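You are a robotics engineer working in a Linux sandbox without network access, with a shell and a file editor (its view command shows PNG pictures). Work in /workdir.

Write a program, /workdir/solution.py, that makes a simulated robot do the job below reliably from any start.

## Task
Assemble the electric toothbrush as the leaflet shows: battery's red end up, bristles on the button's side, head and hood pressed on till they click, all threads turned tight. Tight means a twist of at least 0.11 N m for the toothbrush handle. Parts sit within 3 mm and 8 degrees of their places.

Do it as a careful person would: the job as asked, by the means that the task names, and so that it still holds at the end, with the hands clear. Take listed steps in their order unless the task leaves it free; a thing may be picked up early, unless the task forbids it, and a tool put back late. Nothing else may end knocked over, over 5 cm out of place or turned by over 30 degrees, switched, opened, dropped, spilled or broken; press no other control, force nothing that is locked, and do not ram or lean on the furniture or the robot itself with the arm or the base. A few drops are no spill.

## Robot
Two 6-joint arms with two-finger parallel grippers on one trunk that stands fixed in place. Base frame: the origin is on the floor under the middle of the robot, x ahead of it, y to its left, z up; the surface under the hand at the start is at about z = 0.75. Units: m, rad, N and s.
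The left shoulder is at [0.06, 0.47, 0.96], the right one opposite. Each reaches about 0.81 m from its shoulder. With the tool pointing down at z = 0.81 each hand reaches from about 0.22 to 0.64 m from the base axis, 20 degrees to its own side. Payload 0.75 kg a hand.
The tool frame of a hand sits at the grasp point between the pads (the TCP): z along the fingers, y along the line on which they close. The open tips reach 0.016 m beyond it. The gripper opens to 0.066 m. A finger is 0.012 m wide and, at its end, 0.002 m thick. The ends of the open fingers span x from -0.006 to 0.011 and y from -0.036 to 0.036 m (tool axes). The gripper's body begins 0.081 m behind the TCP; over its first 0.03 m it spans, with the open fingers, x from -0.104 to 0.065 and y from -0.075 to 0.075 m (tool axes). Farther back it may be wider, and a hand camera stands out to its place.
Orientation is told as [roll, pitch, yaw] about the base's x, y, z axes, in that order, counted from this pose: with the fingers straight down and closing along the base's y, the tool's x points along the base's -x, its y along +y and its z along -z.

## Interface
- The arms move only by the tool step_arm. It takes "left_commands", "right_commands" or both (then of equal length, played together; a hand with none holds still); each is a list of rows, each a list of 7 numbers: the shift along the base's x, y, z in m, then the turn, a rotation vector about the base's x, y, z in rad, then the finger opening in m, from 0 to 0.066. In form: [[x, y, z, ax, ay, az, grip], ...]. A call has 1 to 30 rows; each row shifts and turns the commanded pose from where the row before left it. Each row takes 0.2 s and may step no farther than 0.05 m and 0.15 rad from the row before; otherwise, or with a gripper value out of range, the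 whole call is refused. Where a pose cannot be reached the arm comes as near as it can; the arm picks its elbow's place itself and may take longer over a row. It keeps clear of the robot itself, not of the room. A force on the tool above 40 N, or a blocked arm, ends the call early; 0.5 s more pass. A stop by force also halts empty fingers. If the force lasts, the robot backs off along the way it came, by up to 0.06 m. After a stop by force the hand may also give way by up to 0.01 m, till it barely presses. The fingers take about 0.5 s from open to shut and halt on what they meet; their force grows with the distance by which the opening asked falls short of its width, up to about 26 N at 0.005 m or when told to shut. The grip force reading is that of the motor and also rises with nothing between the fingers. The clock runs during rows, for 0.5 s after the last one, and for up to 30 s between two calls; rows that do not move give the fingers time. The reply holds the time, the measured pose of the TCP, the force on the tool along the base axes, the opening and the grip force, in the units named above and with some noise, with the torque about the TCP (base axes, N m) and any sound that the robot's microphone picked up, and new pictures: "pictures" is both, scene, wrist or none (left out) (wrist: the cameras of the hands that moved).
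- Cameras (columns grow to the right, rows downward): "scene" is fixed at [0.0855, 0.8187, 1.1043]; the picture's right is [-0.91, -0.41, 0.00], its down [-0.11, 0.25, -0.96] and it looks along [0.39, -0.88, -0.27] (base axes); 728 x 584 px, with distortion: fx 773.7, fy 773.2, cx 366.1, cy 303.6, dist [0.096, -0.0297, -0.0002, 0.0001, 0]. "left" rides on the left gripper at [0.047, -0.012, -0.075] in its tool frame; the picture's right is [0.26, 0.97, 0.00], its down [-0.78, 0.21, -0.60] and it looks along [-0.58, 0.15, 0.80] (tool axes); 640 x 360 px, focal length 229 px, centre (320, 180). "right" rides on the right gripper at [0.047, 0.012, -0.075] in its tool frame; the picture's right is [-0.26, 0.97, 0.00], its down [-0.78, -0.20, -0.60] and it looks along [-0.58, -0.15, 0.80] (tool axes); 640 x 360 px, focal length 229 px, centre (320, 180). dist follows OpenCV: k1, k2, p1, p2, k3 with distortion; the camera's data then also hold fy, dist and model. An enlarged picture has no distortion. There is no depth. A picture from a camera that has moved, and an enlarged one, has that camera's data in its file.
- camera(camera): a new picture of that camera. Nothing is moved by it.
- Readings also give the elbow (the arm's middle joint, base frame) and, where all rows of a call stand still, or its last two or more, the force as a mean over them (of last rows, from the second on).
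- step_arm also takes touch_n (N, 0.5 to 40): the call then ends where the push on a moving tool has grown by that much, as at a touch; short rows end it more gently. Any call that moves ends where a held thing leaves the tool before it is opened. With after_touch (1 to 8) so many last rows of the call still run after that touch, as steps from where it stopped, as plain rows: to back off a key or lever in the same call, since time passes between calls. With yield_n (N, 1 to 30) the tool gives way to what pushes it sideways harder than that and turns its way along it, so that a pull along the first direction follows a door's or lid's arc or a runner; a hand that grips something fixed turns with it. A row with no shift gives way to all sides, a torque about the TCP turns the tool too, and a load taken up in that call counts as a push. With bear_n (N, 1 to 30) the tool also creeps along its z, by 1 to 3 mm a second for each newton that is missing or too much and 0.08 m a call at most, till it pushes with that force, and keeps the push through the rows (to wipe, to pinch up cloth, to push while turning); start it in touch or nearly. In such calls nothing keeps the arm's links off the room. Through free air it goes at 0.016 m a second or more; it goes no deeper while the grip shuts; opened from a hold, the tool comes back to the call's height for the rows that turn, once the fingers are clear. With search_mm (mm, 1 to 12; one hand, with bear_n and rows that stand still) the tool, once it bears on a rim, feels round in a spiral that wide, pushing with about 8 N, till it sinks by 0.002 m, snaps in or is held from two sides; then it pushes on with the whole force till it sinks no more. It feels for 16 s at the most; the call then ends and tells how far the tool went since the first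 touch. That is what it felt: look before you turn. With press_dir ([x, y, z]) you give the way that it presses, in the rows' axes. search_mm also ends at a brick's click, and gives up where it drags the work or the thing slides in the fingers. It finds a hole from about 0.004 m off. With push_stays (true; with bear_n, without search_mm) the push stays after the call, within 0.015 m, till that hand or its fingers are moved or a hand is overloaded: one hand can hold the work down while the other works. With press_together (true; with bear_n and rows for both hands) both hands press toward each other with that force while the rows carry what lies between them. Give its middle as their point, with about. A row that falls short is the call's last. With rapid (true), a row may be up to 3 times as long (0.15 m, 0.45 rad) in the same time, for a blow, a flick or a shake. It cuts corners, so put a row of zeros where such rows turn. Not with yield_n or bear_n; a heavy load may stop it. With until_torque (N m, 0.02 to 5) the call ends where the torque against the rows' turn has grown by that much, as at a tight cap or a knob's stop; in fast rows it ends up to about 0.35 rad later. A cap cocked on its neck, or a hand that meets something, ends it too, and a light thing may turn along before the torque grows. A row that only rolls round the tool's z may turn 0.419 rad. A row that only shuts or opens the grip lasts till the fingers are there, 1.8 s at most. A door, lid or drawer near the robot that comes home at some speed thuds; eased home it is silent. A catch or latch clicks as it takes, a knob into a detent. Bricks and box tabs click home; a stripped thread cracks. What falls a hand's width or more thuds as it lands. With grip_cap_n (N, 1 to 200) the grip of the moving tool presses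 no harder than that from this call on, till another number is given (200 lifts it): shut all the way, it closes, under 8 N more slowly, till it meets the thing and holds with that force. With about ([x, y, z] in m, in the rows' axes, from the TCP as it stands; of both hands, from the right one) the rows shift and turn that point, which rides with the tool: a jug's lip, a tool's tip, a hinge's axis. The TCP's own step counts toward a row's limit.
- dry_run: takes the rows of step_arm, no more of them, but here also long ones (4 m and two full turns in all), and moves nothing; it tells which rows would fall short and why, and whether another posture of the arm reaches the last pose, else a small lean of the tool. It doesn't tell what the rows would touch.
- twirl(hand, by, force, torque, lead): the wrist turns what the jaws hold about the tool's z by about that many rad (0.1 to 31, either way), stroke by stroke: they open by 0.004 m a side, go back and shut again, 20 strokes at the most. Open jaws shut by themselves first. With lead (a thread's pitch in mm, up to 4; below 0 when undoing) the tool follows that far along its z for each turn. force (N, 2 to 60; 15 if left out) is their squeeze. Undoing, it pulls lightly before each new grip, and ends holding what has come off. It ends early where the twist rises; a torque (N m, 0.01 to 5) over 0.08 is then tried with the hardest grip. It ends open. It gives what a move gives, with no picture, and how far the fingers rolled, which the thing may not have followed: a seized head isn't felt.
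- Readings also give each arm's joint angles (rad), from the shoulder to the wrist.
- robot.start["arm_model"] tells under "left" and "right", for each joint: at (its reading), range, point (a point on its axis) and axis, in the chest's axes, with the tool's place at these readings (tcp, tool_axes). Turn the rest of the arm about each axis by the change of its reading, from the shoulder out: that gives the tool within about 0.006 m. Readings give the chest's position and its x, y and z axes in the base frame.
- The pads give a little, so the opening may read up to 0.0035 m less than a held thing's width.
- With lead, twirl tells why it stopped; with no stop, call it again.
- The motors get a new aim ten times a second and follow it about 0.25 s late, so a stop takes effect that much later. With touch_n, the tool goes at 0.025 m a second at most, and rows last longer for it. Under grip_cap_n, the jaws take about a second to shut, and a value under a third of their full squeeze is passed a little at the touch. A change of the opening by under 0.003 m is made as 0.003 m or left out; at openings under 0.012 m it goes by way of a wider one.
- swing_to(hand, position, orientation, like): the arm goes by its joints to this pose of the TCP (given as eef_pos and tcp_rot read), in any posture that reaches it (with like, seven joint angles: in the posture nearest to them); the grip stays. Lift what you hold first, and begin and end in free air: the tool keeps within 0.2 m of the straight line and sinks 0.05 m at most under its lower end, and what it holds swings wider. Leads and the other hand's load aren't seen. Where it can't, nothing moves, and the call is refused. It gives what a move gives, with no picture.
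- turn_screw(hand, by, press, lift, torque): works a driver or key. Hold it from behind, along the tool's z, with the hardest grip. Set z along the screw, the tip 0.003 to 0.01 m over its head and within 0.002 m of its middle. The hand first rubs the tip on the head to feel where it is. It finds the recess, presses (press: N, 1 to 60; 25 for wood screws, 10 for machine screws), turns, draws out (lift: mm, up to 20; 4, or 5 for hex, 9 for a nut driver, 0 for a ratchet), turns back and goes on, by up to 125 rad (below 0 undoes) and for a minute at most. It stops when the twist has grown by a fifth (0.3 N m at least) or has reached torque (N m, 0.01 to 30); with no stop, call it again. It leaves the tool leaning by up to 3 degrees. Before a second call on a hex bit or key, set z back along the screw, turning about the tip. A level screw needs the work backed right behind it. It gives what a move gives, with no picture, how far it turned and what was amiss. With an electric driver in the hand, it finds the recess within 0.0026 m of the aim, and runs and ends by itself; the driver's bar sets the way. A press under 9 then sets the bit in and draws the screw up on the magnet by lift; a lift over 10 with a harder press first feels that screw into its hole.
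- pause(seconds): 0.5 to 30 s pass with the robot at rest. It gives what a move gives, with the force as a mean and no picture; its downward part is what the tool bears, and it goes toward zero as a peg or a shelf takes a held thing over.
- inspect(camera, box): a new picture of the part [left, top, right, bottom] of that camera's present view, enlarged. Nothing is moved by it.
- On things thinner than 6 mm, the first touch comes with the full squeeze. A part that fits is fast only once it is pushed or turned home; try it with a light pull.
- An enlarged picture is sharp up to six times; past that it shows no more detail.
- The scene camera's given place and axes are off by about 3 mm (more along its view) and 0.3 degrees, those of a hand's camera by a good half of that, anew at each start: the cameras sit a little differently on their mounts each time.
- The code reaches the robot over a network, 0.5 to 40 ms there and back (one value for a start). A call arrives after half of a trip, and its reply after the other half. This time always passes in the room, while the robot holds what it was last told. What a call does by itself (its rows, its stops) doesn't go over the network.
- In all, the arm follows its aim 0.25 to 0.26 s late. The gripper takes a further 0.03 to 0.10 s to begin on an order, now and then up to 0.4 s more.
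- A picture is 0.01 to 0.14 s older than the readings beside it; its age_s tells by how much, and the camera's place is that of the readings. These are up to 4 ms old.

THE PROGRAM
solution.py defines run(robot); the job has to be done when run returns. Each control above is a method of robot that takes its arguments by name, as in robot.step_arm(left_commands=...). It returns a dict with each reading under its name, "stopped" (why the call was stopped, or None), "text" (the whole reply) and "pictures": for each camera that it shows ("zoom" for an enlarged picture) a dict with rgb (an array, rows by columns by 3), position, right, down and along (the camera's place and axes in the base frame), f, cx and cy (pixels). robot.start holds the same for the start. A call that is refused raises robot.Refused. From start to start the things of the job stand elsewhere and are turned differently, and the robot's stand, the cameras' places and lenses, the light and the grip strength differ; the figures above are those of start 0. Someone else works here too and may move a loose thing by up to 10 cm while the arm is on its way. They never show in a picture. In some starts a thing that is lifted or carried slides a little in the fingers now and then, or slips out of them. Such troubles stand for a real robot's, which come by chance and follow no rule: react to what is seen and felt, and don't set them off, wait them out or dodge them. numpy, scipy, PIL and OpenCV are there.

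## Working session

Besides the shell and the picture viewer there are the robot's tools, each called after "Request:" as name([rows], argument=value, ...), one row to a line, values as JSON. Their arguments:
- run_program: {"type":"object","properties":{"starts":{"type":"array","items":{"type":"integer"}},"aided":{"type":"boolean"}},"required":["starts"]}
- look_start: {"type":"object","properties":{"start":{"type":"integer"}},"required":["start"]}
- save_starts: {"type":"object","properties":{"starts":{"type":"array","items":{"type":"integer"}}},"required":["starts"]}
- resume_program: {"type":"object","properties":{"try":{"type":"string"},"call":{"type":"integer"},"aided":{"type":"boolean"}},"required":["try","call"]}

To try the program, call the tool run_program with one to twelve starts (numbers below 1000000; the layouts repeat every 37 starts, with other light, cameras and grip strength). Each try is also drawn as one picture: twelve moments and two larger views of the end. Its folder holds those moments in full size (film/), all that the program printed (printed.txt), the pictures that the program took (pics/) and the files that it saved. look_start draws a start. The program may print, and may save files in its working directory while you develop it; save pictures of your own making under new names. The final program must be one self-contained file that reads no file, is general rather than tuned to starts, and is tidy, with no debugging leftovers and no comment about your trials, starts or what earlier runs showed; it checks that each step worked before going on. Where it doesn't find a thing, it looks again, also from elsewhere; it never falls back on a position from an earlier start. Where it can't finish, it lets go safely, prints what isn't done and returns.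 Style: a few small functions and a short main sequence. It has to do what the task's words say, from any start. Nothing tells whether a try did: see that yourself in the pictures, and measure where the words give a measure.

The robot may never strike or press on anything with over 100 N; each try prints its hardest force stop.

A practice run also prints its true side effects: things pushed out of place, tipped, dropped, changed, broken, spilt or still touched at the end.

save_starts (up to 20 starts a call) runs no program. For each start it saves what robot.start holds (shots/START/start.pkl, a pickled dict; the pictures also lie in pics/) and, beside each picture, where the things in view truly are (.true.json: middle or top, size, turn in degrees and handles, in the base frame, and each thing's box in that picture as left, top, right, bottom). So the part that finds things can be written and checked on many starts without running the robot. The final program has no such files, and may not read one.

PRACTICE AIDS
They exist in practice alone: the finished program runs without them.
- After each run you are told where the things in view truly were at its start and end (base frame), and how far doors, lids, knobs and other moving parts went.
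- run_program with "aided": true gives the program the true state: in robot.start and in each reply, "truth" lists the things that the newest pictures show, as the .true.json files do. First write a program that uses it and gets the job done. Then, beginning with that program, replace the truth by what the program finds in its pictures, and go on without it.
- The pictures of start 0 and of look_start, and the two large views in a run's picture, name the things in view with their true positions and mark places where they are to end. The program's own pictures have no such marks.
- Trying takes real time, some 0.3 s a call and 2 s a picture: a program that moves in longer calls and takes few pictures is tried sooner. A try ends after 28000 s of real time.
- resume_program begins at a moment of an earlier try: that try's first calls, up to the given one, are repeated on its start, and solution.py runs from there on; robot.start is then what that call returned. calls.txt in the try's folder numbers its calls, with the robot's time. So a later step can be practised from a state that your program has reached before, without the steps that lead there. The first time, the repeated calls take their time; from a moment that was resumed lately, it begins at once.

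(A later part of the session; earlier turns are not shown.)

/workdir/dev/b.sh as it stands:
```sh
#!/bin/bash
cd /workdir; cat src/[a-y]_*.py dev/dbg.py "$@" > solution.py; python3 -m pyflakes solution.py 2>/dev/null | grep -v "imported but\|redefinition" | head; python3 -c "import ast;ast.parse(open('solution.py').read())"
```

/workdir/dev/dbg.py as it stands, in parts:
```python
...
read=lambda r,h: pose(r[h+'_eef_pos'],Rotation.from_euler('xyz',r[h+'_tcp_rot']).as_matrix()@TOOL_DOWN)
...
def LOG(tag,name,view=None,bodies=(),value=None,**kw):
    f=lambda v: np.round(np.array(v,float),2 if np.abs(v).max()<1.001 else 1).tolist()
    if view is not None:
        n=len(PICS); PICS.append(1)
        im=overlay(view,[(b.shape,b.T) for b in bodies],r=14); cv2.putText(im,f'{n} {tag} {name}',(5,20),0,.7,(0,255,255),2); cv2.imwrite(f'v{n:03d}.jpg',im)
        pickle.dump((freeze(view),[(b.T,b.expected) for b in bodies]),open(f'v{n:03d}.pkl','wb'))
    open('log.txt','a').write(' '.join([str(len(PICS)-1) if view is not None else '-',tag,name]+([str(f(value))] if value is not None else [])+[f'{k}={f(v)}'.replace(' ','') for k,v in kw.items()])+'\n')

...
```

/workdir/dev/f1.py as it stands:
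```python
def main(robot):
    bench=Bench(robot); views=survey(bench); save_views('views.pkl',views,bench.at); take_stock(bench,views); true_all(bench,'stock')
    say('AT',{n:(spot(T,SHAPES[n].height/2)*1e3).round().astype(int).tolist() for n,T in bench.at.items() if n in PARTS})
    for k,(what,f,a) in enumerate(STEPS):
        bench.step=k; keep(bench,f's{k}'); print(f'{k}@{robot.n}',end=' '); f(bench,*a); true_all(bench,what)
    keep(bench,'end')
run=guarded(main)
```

Request:
run_program(starts=[42,49], aided=true)

```text
start 42: the program ran to its end; ended at 47 s after 35 calls; force stops 0; side effects: none; picture: runs/039_start42/film.png
truly, at the start (base frame, m): toothbrush foot middle [0.369, -0.039, 0.768], turned -75.0 degrees; toothbrush battery middle [0.357, 0.152, 0.783], turned 74.0 degrees; colour ring middle [0.384, -0.124, 0.77], turned -90.0 degrees; toothbrush handle middle [0.33, 0.083, 0.771], turned -3.0 degrees; brush head middle [0.383, -0.184, 0.79], turned -90.0 degrees; toothbrush hood middle [0.299, -0.263, 0.762], turned -7.0 degrees; toothbrush leaflet middle [0.549, 0.005, 0.883], turned -87.0 degrees; battery board middle [0.359, 0.145, 0.767], turned -85.0 degrees; brush head board middle [0.384, -0.184, 0.762], turned -90.0 degrees; hand soap pump middle [0.726, -0.186, 0.937], slid to -0.0 (shut 0.0, open 0.013); hand soap bottle collar middle [0.734, -0.193, 0.836], turned -132.0 degrees; pointed cap middle [0.727, -0.065, 0.841], turned -90.0 degrees; hand soap bottle middle [0.734, -0.193, 0.828], turned -132.0 degrees; round cap middle [0.733, -0.099, 0.829], turned -82.0 degrees; saline bottle middle [0.727, -0.065, 0.787], turned -90.0 degrees; cooling lotion bottle middle [0.733, -0.099, 0.788],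 turned -82.0 degrees
truly, at the end (base frame, m): toothbrush foot middle [0.369, -0.039, 0.768], turned -75.0 degrees; toothbrush battery middle [0.357, 0.152, 0.783], turned 74.0 degrees; colour ring middle [0.384, -0.124, 0.77], turned -90.0 degrees; toothbrush handle middle [0.33, 0.083, 0.771], turned -3.0 degrees; brush head middle [0.383, -0.184, 0.79], turned -90.0 degrees; toothbrush hood middle [0.299, -0.263, 0.762], turned -7.0 degrees; brush head board middle [0.384, -0.184, 0.762], turned -90.0 degrees; battery board middle [0.359, 0.145, 0.767], turned -85.0 degrees
truly, parts that move: hand soap pump slides from 0 (shut) to 13 (open) mm: -0 at the start, -0 to -0 on the way, -0 at the end; right desk drawer slides from 0 (shut) to 350 (open) mm: 0 at the start, 0 to 0 on the way, 0 at the end
EXC AttributeError("'numpy.float64' object has no attribute 'rgb'") [('run', 1878), ('main', 1931), ('take_stock', 1807), ('LOG', 1889), ('overlay', 1823)]

start 49: the program ran to its end; ended at 48 s after 37 calls; force stops 0; side effects: none; picture: runs/039_start49/film.png
truly, at the start (base frame, m): toothbrush foot middle [0.515, -0.012, 0.768], turned -79.0 degrees; toothbrush battery middle [0.429, 0.125, 0.783], turned -31.0 degrees; colour ring middle [0.474, -0.092, 0.77], turned -94.0 degrees; toothbrush handle middle [0.481, 0.13, 0.771], turned -130.0 degrees; brush head middle [0.469, -0.152, 0.79], turned -94.0 degrees; toothbrush hood middle [0.507, -0.153, 0.77], turned -111.0 degrees; battery board middle [0.461, 0.14, 0.767], turned -118.0 degrees; brush head board middle [0.47, -0.152, 0.762], turned -94.0 degrees; toothbrush leaflet middle [0.665, -0.01, 0.883], turned -90.0 degrees; right desk drawer middle [0.49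, -0.003, 0.649], slid to 0.0 (shut 0.0, open 0.35)
truly, at the end (base frame, m): toothbrush foot middle [0.515, -0.012, 0.768], turned -79.0 degrees; toothbrush battery middle [0.429, 0.125, 0.783], turned -31.0 degrees; colour ring middle [0.474, -0.092, 0.77], turned -94.0 degrees; toothbrush handle middle [0.481, 0.13, 0.771], turned -130.0 degrees; brush head middle [0.469, -0.152, 0.79], turned -94.0 degrees; toothbrush hood middle [0.507, -0.153, 0.77], turned -111.0 degrees
truly, parts that move: right desk drawer slides from 0 (shut) to 350 (open) mm: 0 at the start, 0 to 0 on the way, 0 at the end; left desk drawer slides from 0 (shut) to 350 (open) mm: 0 at the start, 0 to 0 on the way, 0 at the end; laptop lid turns from 0 (shut) to 135 (open) degrees: -0 at the start, -0 to -0 on the way, -0 at the end
EXC AttributeError("'numpy.float64' object has no attribute 'rgb'") [('run', 1878), ('main', 1931), ('take_stock', 1807), ('LOG', 1889), ('overlay', 1823)]
```

```bash
cd /workdir; python3 - <<'EOF'
s=open('/workdir/dev/dbg.py').read()
s=s.replace("""    f=lambda v: np.round""","""    if view is not None and not isinstance(view,View): view,value=None,view
    f=lambda v: np.round""")
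open('/workdir/dev/dbg.py','w').write(s)
EOF
dev/b.sh dev/f1.py
```

```text
(no output)
```

Request:
run_program(starts=[42,49], aided=true)

```text
start 42: the program ran to its end; ended at 581 s after 531 calls; force stops 0; side effects: none; picture: runs/040_start42/film.png
truly, at the start (base frame, m): toothbrush foot middle [0.369, -0.039, 0.768], turned -75.0 degrees; toothbrush battery middle [0.357, 0.152, 0.783], turned 74.0 degrees; colour ring middle [0.384, -0.124, 0.77], turned -90.0 degrees; toothbrush handle middle [0.33, 0.083, 0.771], turned -3.0 degrees; brush head middle [0.383, -0.184, 0.79], turned -90.0 degrees; toothbrush hood middle [0.299, -0.263, 0.762], turned -7.0 degrees; toothbrush leaflet middle [0.549, 0.005, 0.883], turned -87.0 degrees; battery board middle [0.359, 0.145, 0.767], turned -85.0 degrees; brush head board middle [0.384, -0.184, 0.762], turned -90.0 degrees; hand soap pump middle [0.726, -0.186, 0.937], slid to -0.0 (shut 0.0, open 0.013); hand soap bottle collar middle [0.734, -0.193, 0.836], turned -132.0 degrees; pointed cap middle [0.727, -0.065, 0.841], turned -90.0 degrees; hand soap bottle middle [0.734, -0.193, 0.828], turned -132.0 degrees; round cap middle [0.733, -0.099, 0.829], turned -82.0 degrees; saline bottle middle [0.727, -0.065, 0.787], turned -90.0 degrees; cooling lotion bottle middle [0.733, -0.099, 0.788], turned -82.0 degrees
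truly, at the end (base frame, m): toothbrush foot middle [0.364, -0.046, 0.768], turned 115.0 degrees; toothbrush battery middle [0.364, -0.045, 0.781], turned -58.0 degrees; colour ring middle [0.364, -0.045, 0.861], turned -154.0 degrees; toothbrush handle middle [0.364, -0.046, 0.828], turned -36.0 degrees; brush head middle [0.364, -0.046, 0.897], turned -35.0 degrees; toothbrush hood middle [0.364, -0.046, 0.892], turned 81.0 degrees; brush head board middle [0.383, -0.186, 0.762], turned -89.0 degrees; battery board middle [0.359, 0.144, 0.767], turned -85.0 degrees; toothbrush leaflet middle [0.549, 0.005, 0.883], turned -87.0 degrees; pointed cap middle [0.727, -0.065, 0.841], turned -90.0 degrees; hand soap pump middle [0.726, -0.186, 0.937], slid to -0.0 (shut 0.0, open 0.013); round cap middle [0.733, -0.099, 0.829], turned -82.0 degrees; hand soap bottle collar middle [0.734, -0.193, 0.836], turned -132.0 degrees; saline bottle middle [0.727, -0.065, 0.787], turned -90.0 degrees; cooling lotion bottle middle [0.733, -0.099, 0.788], turned -82.0 degrees; hand soap bottle middle [0.734, -0.193, 0.828], turned -132.0 degrees
truly, parts that move: hand soap pump slides from 0 (shut) to 13 (open) mm: -0 at the start, -0 to -0 on the way, -0 at the end; right desk drawer slides from 0 (shut) to 350 (open) mm: 0 at the start, 0 to 0 on the way, 0 at the end
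0@54 1@55 2@106 3@188 4@304 5@357 6@451

start 49: the program ran to its end; ended at 105 s after 61 calls; force stops 0; side effects: none; picture: runs/040_start49/film.png
truly, at the start (base frame, m): toothbrush foot middle [0.515, -0.012, 0.768], turned -79.0 degrees; toothbrush battery middle [0.429, 0.125, 0.783], turned -31.0 degrees; colour ring middle [0.474, -0.092, 0.77], turned -94.0 degrees; toothbrush handle middle [0.481, 0.13, 0.771], turned -130.0 degrees; brush head middle [0.469, -0.152, 0.79], turned -94.0 degrees; toothbrush hood middle [0.507, -0.153, 0.77], turned -111.0 degrees; battery board middle [0.461, 0.14, 0.767], turned -118.0 degrees; brush head board middle [0.47, -0.152, 0.762], turned -94.0 degrees; toothbrush leaflet middle [0.665, -0.01, 0.883], turned -90.0 degrees; right desk drawer middle [0.49, -0.003, 0.649], slid to 0.0 (shut 0.0, open 0.35)
truly, at the end (base frame, m): toothbrush foot middle [0.518, 0.027, 0.768], turned -78.0 degrees; toothbrush battery middle [0.429, 0.125, 0.783], turned -31.0 degrees; colour ring middle [0.474, -0.092, 0.77], turned -94.0 degrees; toothbrush handle middle [0.481, 0.13, 0.771], turned -130.0 degrees; brush head middle [0.469, -0.152, 0.79], turned -94.0 degrees; toothbrush hood middle [0.507, -0.153, 0.77], turned -111.0 degrees; battery board middle [0.461, 0.14, 0.767], turned -118.0 degrees; toothbrush leaflet middle [0.665, -0.01, 0.883], turned -90.0 degrees; brush head board middle [0.47, -0.152, 0.762], turned -94.0 degrees; right desk drawer middle [0.49, -0.003, 0.649], slid to 0.0 (shut 0.0, open 0.35)
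truly, parts that move: right desk drawer slides from 0 (shut) to 350 (open) mm: 0 at the start, 0 to 0 on the way, 0 at the end; left desk drawer slides from 0 (shut) to 350 (open) mm: 0 at the start, 0 to 0 on the way, 0 at the end
0@58 EXC Mishap('the foot is not where it was') [('main', 1935), ('place_foot', 1794), ('move', 1504), ('pick', 1425), ('look_at', 1408)]
```

```bash
cd /workdir; grep -v "adv " runs/040_start42/log.txt | awk '!/joint/ || /change/' | cut -c1-250; echo; cat runs/040_start49/log.txt | cut -c1-220
```

```text
- find ring 0.5 at=[386.8,-122.8,769.0] axis=[0.0,-0.0,1.0]
- find battery 0.52 at=[359.7,154.3,783.2] axis=[0.0,0.0,1.0]
- find handle 0.48 at=[332.7,84.7,770.6] axis=[0.18,0.98,-0.02]
- find head 0.44 at=[386.8,-183.3,789.9] axis=[0.0,-0.0,1.0]
- find hood 0.35 at=[301.4,-262.7,761.9] axis=[-0.12,-0.99,0.01]
0 sight ring 0.71
1 examine ring [0.71]
2 sight battery 0.49
3 examine battery [0.49]
4 sight handle 0.51
5 examine handle [0.51]
6 sight head 0.69
7 examine head [0.69]
8 sight hood 0.62
9 examine hood [0.62, 0.57]
10 sight hood 0.61
11 examine hood [0.62, 0.56]
   TRUTH stock foot[369,-39,768]y-75t0 battery[357,152,783]y74t0 ring[384,-124,770]y-90t0 handle[330,83,771]y-3t92 head[383,-184,790]y-90t0 hood[299,-263,762]y-7t90
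   AT {'foot': [372, -38, 768], 'ring': [384, -123, 769], 'battery': [361, 153, 783], 'handle': [332, 84, 772], 'head': [386, -183, 790], 'hood': [301, -263, 761]}
   [s0 @54 t=70]
- site  here=[0.37,-0.04,0.75] cost=0.23 best=[0.37,-0.02,0.75] there=0.1
   TRUTH standing the foot foot[369,-39,768]y-75t0 battery[357,152,783]y74t0 ring[384,-124,770]y-90t0 handle[330,83,771]y-3t92 head[383,-184,790]y-90t0 hood[299,-263,762]y-7t90
   [s1 @55 t=70]
- grip battery cost=1.0 tilt=20.0 left=1.0 take=0.0
12 sight battery 0.48
- grasp battery miss=[0.7,0.09,0.06] turn=[0.31,0.54,0.24]
- gap battery gap=12.8 force=32.9
   [battery_held @70 t=72]
13 load battery 0.39 change=[1.2,-0.3,0.5,-0.2,-0.4,0.1]
   [battery_brought @76 t=73]
15 joint battery [0.61, 0.64] change=[0.2,-0.4,-0.45,-0.01,0.13,-0.0] off=[-1.0,-0.3,62.9] tilt=[0.17,-0.16] spin=37.2
17 joint battery [0.56, 0.65] change=[-0.41,0.14,-0.52,0.39,0.19,0.01] off=[0.1,-0.0,44.8] tilt=[0.36,-0.09] spin=37.7
19 joint battery [0.34, 0.68] change=[-0.9,1.5,1.6,0.2,0.3,0.0] off=[-1.5,1.7,14.3] tilt=[1.1,-1.0] spin=37.7
21 joint battery [0.49, 0.7] change=[-0.15,-0.14,0.54,0.23,0.06,-0.0] off=[-0.1,0.2,6.6] tilt=[0.06,-0.22] spin=-0.0
   TRUTH the battery foot[370,-41,768]y-76t0 battery[370,-41,781]y111t0 ring[384,-124,770]y-90t0 handle[330,83,771]y-3t92 head[383,-184,790]y-90t0 hood[299,-263,762]y-7t90
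   [s2 @106 t=76]
- grip handle cost=1.5 tilt=70.0 left=1.0 take=0.01
22 sight handle 0.5
- grasp handle miss=[0.42,-0.79,-0.21] turn=[0.47,0.16,-0.1]
- gap handle gap=26.1 force=33.6
   [handle_held @136 t=78]
- refused left q=[0.9,0.5,1.7,0.3,0.5,1.4] to=[1.0,0.5,1.9,-0.1,-0.4,0.1]
23 load handle 0.47 change=[-0.3,1.1,-2.2,0.6,0.2,-0.0]
   [handle_brought @143 t=79]
25 joint handle [0.61, 0.65] change=[-0.17,-0.25,0.35,0.03,-0.06,-0.0] off=[-1.9,1.9,85.7] tilt=[0.32,-0.63] spin=22.8
27 joint handle [0.58, 0.61] change=[-0.0,-0.3,1.1,-0.1,0.0,-0.0] off=[0.2,1.2,65.6] tilt=[-0.08,0.56] spin=22.3
29 joint handle [0.62, 0.57] change=[0.1,-0.3,0.73,-0.08,-0.03,-0.0] off=[-0.4,-0.3,43.0] tilt=[0.04,0.74] spin=22.5
31 joint handle [0.62, 0.57] change=[0.02,-0.08,-0.27,0.08,-0.08,0.0] off=[-0.1,0.0,29.2] tilt=[-0.23,0.74] spin=22.2
33 joint handle [0.64, 0.63] change=[-0.56,-0.54,0.17,-0.05,-0.36,0.01] off=[-0.1,0.2,29.2] tilt=[-0.4,0.11] spin=0.01
   TRUTH the handle foot[369,-41,768]y-75t0 battery[369,-42,781]y111t0 ring[384,-124,770]y-90t0 handle[369,-41,833]y125t0 head[383,-184,790]y-90t0 hood[299,-263,762]y-7t90
   [s3 @188 t=83]
- roll  [0.01, 0.01, 0.04, 0.01, 0.0, 0.03]
35 joint handle [0.66, 0.64] change=[-0.13,0.05,0.11,-0.04,-0.13,0.0] off=[-0.0,0.0,29.0] tilt=[-0.18,0.1] spin=0.0
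- clasp  miss=[0.07,0.13,0.49] tilt=[0.29,-0.11]
- gap handle gap=23.6 force=32.6
- roll  [0.1, 0.12, 0.05, 0.05, 0.05, 0.01]
- twist  0.06 F=[-3.6,-5.0,21.7] z=104.7
37 joint handle [0.68, 0.61] change=[-0.1,-0.2,-2.2,-0.1,-0.0,-0.0] off=[-0.0,0.0,26.9] tilt=[-0.11,0.13] spin=-0.0
- clasp  miss=[-1.4,-0.3,-0.4] tilt=[0.01,-0.2]
- gap handle gap=23.6 force=33.3
- roll  [0.04, 0.04, 0.03, 0.04, 0.09, 0.06]
- twist  0.05 F=[2.4,4.3,22.0] z=103.7
39 joint handle [0.69, 0.62] change=[-0.2,-1.1,-2.0,-0.0,0.1,-0.0] off=[-0.0,0.0,24.8] tilt=[0.02,0.08] spin=-0.0
- clasp  miss=[-0.29,0.95,-0.56] tilt=[-0.06,0.38]
- gap handle gap=23.9 force=32.7
- roll  [0.05, 0.09, 0.2, 0.17, 0.17, 0.16]
- twist  0.14 F=[-3.1,-3.2,23.9] z=100.6
41 joint handle [0.71, 0.65] change=[-1.1,-0.3,-0.8,-0.0,0.0,-0.0] off=[-0.1,0.0,24.1] tilt=[-0.11,0.08] spin=-0.0
- clasp  miss=[0.34,0.08,0.62] tilt=[-0.41,-0.58]
- gap handle gap=23.8 force=32.9
- roll  [0.23, 0.26, 0.29, 0.22, 0.2, 0.2]
- twist  0.23 F=[-2.7,-3.8,28.7] z=101.7
43 joint handle [0.71, 0.66] change=[-1.7,-0.4,0.0,-0.0,-0.1,0.0] off=[-0.1,0.0,24.1] tilt=[-0.19,0.04] spin=0.0
   TRUTH screwing the handle tight foot[363,-45,768]y171t0 battery[363,-45,781]y-2t0 ring[384,-124,770]y-90t0 handle[363,-45,828]y21t0 head[383,-184,790]y-90t0 hood[299,-263,762]y-7t90
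   [s4 @304 t=88]
- grip ring cost=1.6 tilt=-0.0 left=0.0 take=0.15
44 sight ring 0.68
- grasp ring miss=[0.34,0.44,0.94] turn=[0.09,-0.11,0.08]
- gap ring gap=15.5 force=33.1
   [ring_held @319 t=89]
45 load ring 0.71 change=[-0.3,-0.7,-1.8,0.2,-0.3,0.0]
   [ring_brought @324 t=90]
47 joint ring [0.63, 0.61] change=[1.1,1.5,0.3,-0.2,-0.1,0.0] off=[5.5,3.6,159.1] tilt=[-0.78,0.34] spin=-97.6
49 joint ring [0.62, 0.61] change=[0.6,0.84,0.72,0.25,0.04,0.01] off=[0.3,1.1,141.7] tilt=[0.02,-0.18] spin=-97.9
51 joint ring [0.63, 0.59] change=[0.23,0.52,0.24,0.12,0.06,0.01] off=[-1.2,-0.6,122.8] tilt=[0.26,-0.15] spin=-97.9
53 joint ring [0.61, 0.6] change=[0.06,0.22,0.09,-0.26,0.11,0.0] off=[-0.7,-0.1,109.7] tilt=[0.44,0.24] spin=-97.6
55 joint ring [0.63, 0.67] change=[0.28,0.6,-0.12,0.57,-0.18,0.03] off=[-0.0,0.2,106.8] tilt=[-0.34,-0.59] spin=0.03
   TRUTH the ring foot[363,-45,768]y171t0 battery[363,-45,781]y-2t0 ring[364,-45,861]y-98t0 handle[363,-45,828]y21t0 head[383,-185,790]y-89t0 hood[299,-263,762]y-7t90
   [s5 @357 t=94]
- grip head cost=1.3 tilt=-0.0 left=0.0 take=0.01
56 sight foot 0.73
- button  count=234.0 width=20.0 at=-83.0 off=53.2
57 sight foot 0.7
- button  count=0.0 width=0.0 at=0.0 off=-162.6
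58 sight foot 0.7
- button  count=471.0 width=42.0 at=-70.7 off=8.4
59 sight foot 0.71
- clasp  miss=[-0.44,-0.48,-0.61] tilt=[0.09,-0.46]
- gap handle gap=23.4 force=32.9
- roll  [0.05, 0.07, 0.03, 0.07, 0.01, 0.05]
- twist  0.04 F=[1.1,1.2,-0.4] z=103.8
60 sight foot 0.64
- button  count=484.0 width=42.0 at=-125.7 off=-0.71
61 sight head 0.59
- grasp head miss=[-0.12,-0.5,-0.45] turn=[-0.15,-0.13,0.18]
- gap head gap=10.3 force=33.1
   [head_held @407 t=99]
62 load head 0.64 change=[-0.3,-0.4,-0.7,-0.9,-1.5,-0.8]
   [head_brought @411 t=100]
64 joint head [0.64, 0.66] change=[0.4,0.4,-1.0,-0.2,0.1,0.2] off=[-0.1,-0.4,159.9] tilt=[-1.3,1.1] spin=-0.63
66 joint head [0.65, 0.65] change=[0.18,0.01,0.93,0.08,0.01,0.07] off=[-0.6,-0.8,141.7] tilt=[-0.19,-0.12] spin=-0.07
   !443 step_arm {'heard': 'snap'}
68 joint head [0.66, 0.65] change=[0.13,0.09,0.27,-0.06,0.15,-0.34] off=[-0.1,-0.1,115.3] tilt=[-0.71,-0.9] spin=-0.02
70 joint head [0.59, 0.66] change=[0.29,0.02,-0.4,0.54,-0.49,0.46] off=[-0.1,-0.1,114.6] tilt=[-0.53,-0.58] spin=0.46
   TRUTH the head foot[365,-46,768]y115t0 battery[365,-45,781]y-59t0 ring[365,-46,861]y-154t0 handle[365,-46,828]y-36t0 head[364,-47,897]y-35t1 hood[299,-263,762]y-7t90
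   [s6 @451 t=105]
- grip hood cost=2.2 tilt=80.0 left=0.0 take=0.15
71 sight hood 0.58
- grasp hood miss=[0.29,-0.94,-0.39] turn=[0.07,-0.19,-0.04]
- gap hood gap=22.9 force=33.0
   [hood_held @467 t=108]
- refused right q=[0.6,0.2,2.2,0.4,0.4,1.3] to=[0.9,-0.0,2.2,0.1,-0.5,-0.0]
72 load hood 0.54 change=[0.3,-0.3,-1.4,0.7,-0.1,0.0]
   [hood_brought @473 t=109]
74 joint hood [0.56, 0.52] change=[0.5,0.6,-1.8,-0.3,0.4,-0.0] off=[-0.2,2.9,207.9] tilt=[-0.18,-0.46] spin=-164.8
76 joint hood [0.6, 0.51] change=[0.2,-0.0,1.2,-0.1,0.2,-0.0] off=[-1.4,-3.2,190.9] tilt=[0.1,0.23] spin=-164.6
78 joint hood [0.57, 0.56] change=[0.05,0.01,0.47,0.43,-0.26,-0.0] off=[-2.3,-3.5,150.6] tilt=[0.32,-0.08] spin=-164.3
80 joint hood [0.55, 0.59] change=[0.1,0.01,0.67,0.18,-0.04,-0.0] off=[0.1,0.5,124.1] tilt=[0.4,-0.54] spin=-164.2
82 joint hood [0.54, 0.59] change=[0.04,0.04,0.01,-0.23,-0.23,0.0] off=[-0.4,-0.5,100.4] tilt=[0.56,0.07] spin=-164.2
- press hood f=6.0 tip=99.8 F=[-0.6,-1.0,2.4] gap=22.9
- press hood f=9.0 tip=99.8 F=[1.5,2.0,6.9] gap=22.9
- press hood f=12.0 tip=99.6 F=[-0.8,-0.9,13.0] gap=22.9
   !525 step_arm {'heard': 'snap'}
- press hood f=15.0 tip=98.4 F=[-0.2,2.3,12.0] gap=22.9
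84 joint hood [0.56, 0.59] change=[-0.2,0.62,0.02,-0.06,0.04,0.0] off=[-0.2,-0.2,99.0] tilt=[-0.06,-0.05] spin=0.0
   TRUTH the hood foot[364,-46,768]y115t0 battery[364,-45,781]y-58t0 ring[364,-45,861]y-154t0 handle[364,-46,828]y-36t0 head[364,-46,897]y-35t0 hood[364,-46,892]y81t0
   [end @531 t=117]

- find ring 0.58 at=[477.3,-97.7,769.0] axis=[0.0,0.0,1.0]
- find battery 0.53 at=[431.7,120.9,783.0] axis=[-0.0,-0.0,1.0]
- find handle 0.56 at=[484.2,125.1,769.9] axis=[-0.85,0.53,-0.01]
- find head 0.52 at=[472.2,-157.9,789.9] axis=[0.0,0.0,1.0]
- find hood 0.52 at=[509.9,-158.6,768.9] axis=[-0.39,0.92,0.01]
0 sight ring 0.71
1 examine ring [0.71]
2 sight battery 0.64
3 examine battery [0.64]
4 sight handle 0.64
5 examine handle [0.64]
6 sight head 0.64
7 examine head [0.64]
8 sight hood 0.57
9 examine hood [0.57, 0.49]
10 sight hood 0.63
11 examine hood [0.59, 0.53]
   TRUTH stock foot[515,-12,768]y-79t0 battery[429,125,783]y-31t0 ring[474,-92,770]y-94t0 handle[481,130,771]y-130t92 head[469,-152,790]y-94t0 hood[507,-153,770]y-111t90
   AT {'foot': [518, -17, 767], 'ring': [476, -99, 769], 'battery': [432, 121, 783], 'handle': [483, 126, 771], 'head': [473, -158, 790], 'hood': [508, -160, 770]}
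   [s0 @58 t=72]
- site  here=[0.52,-0.02,0.75] cost=inf best=[0.42,0.03,0.75] there=1.0
- move foot to=[416.4,27.2,750.6] axis=[0.0,0.0,1.0] tilt=20.0 left=0.0
12 sight foot 0.1
```

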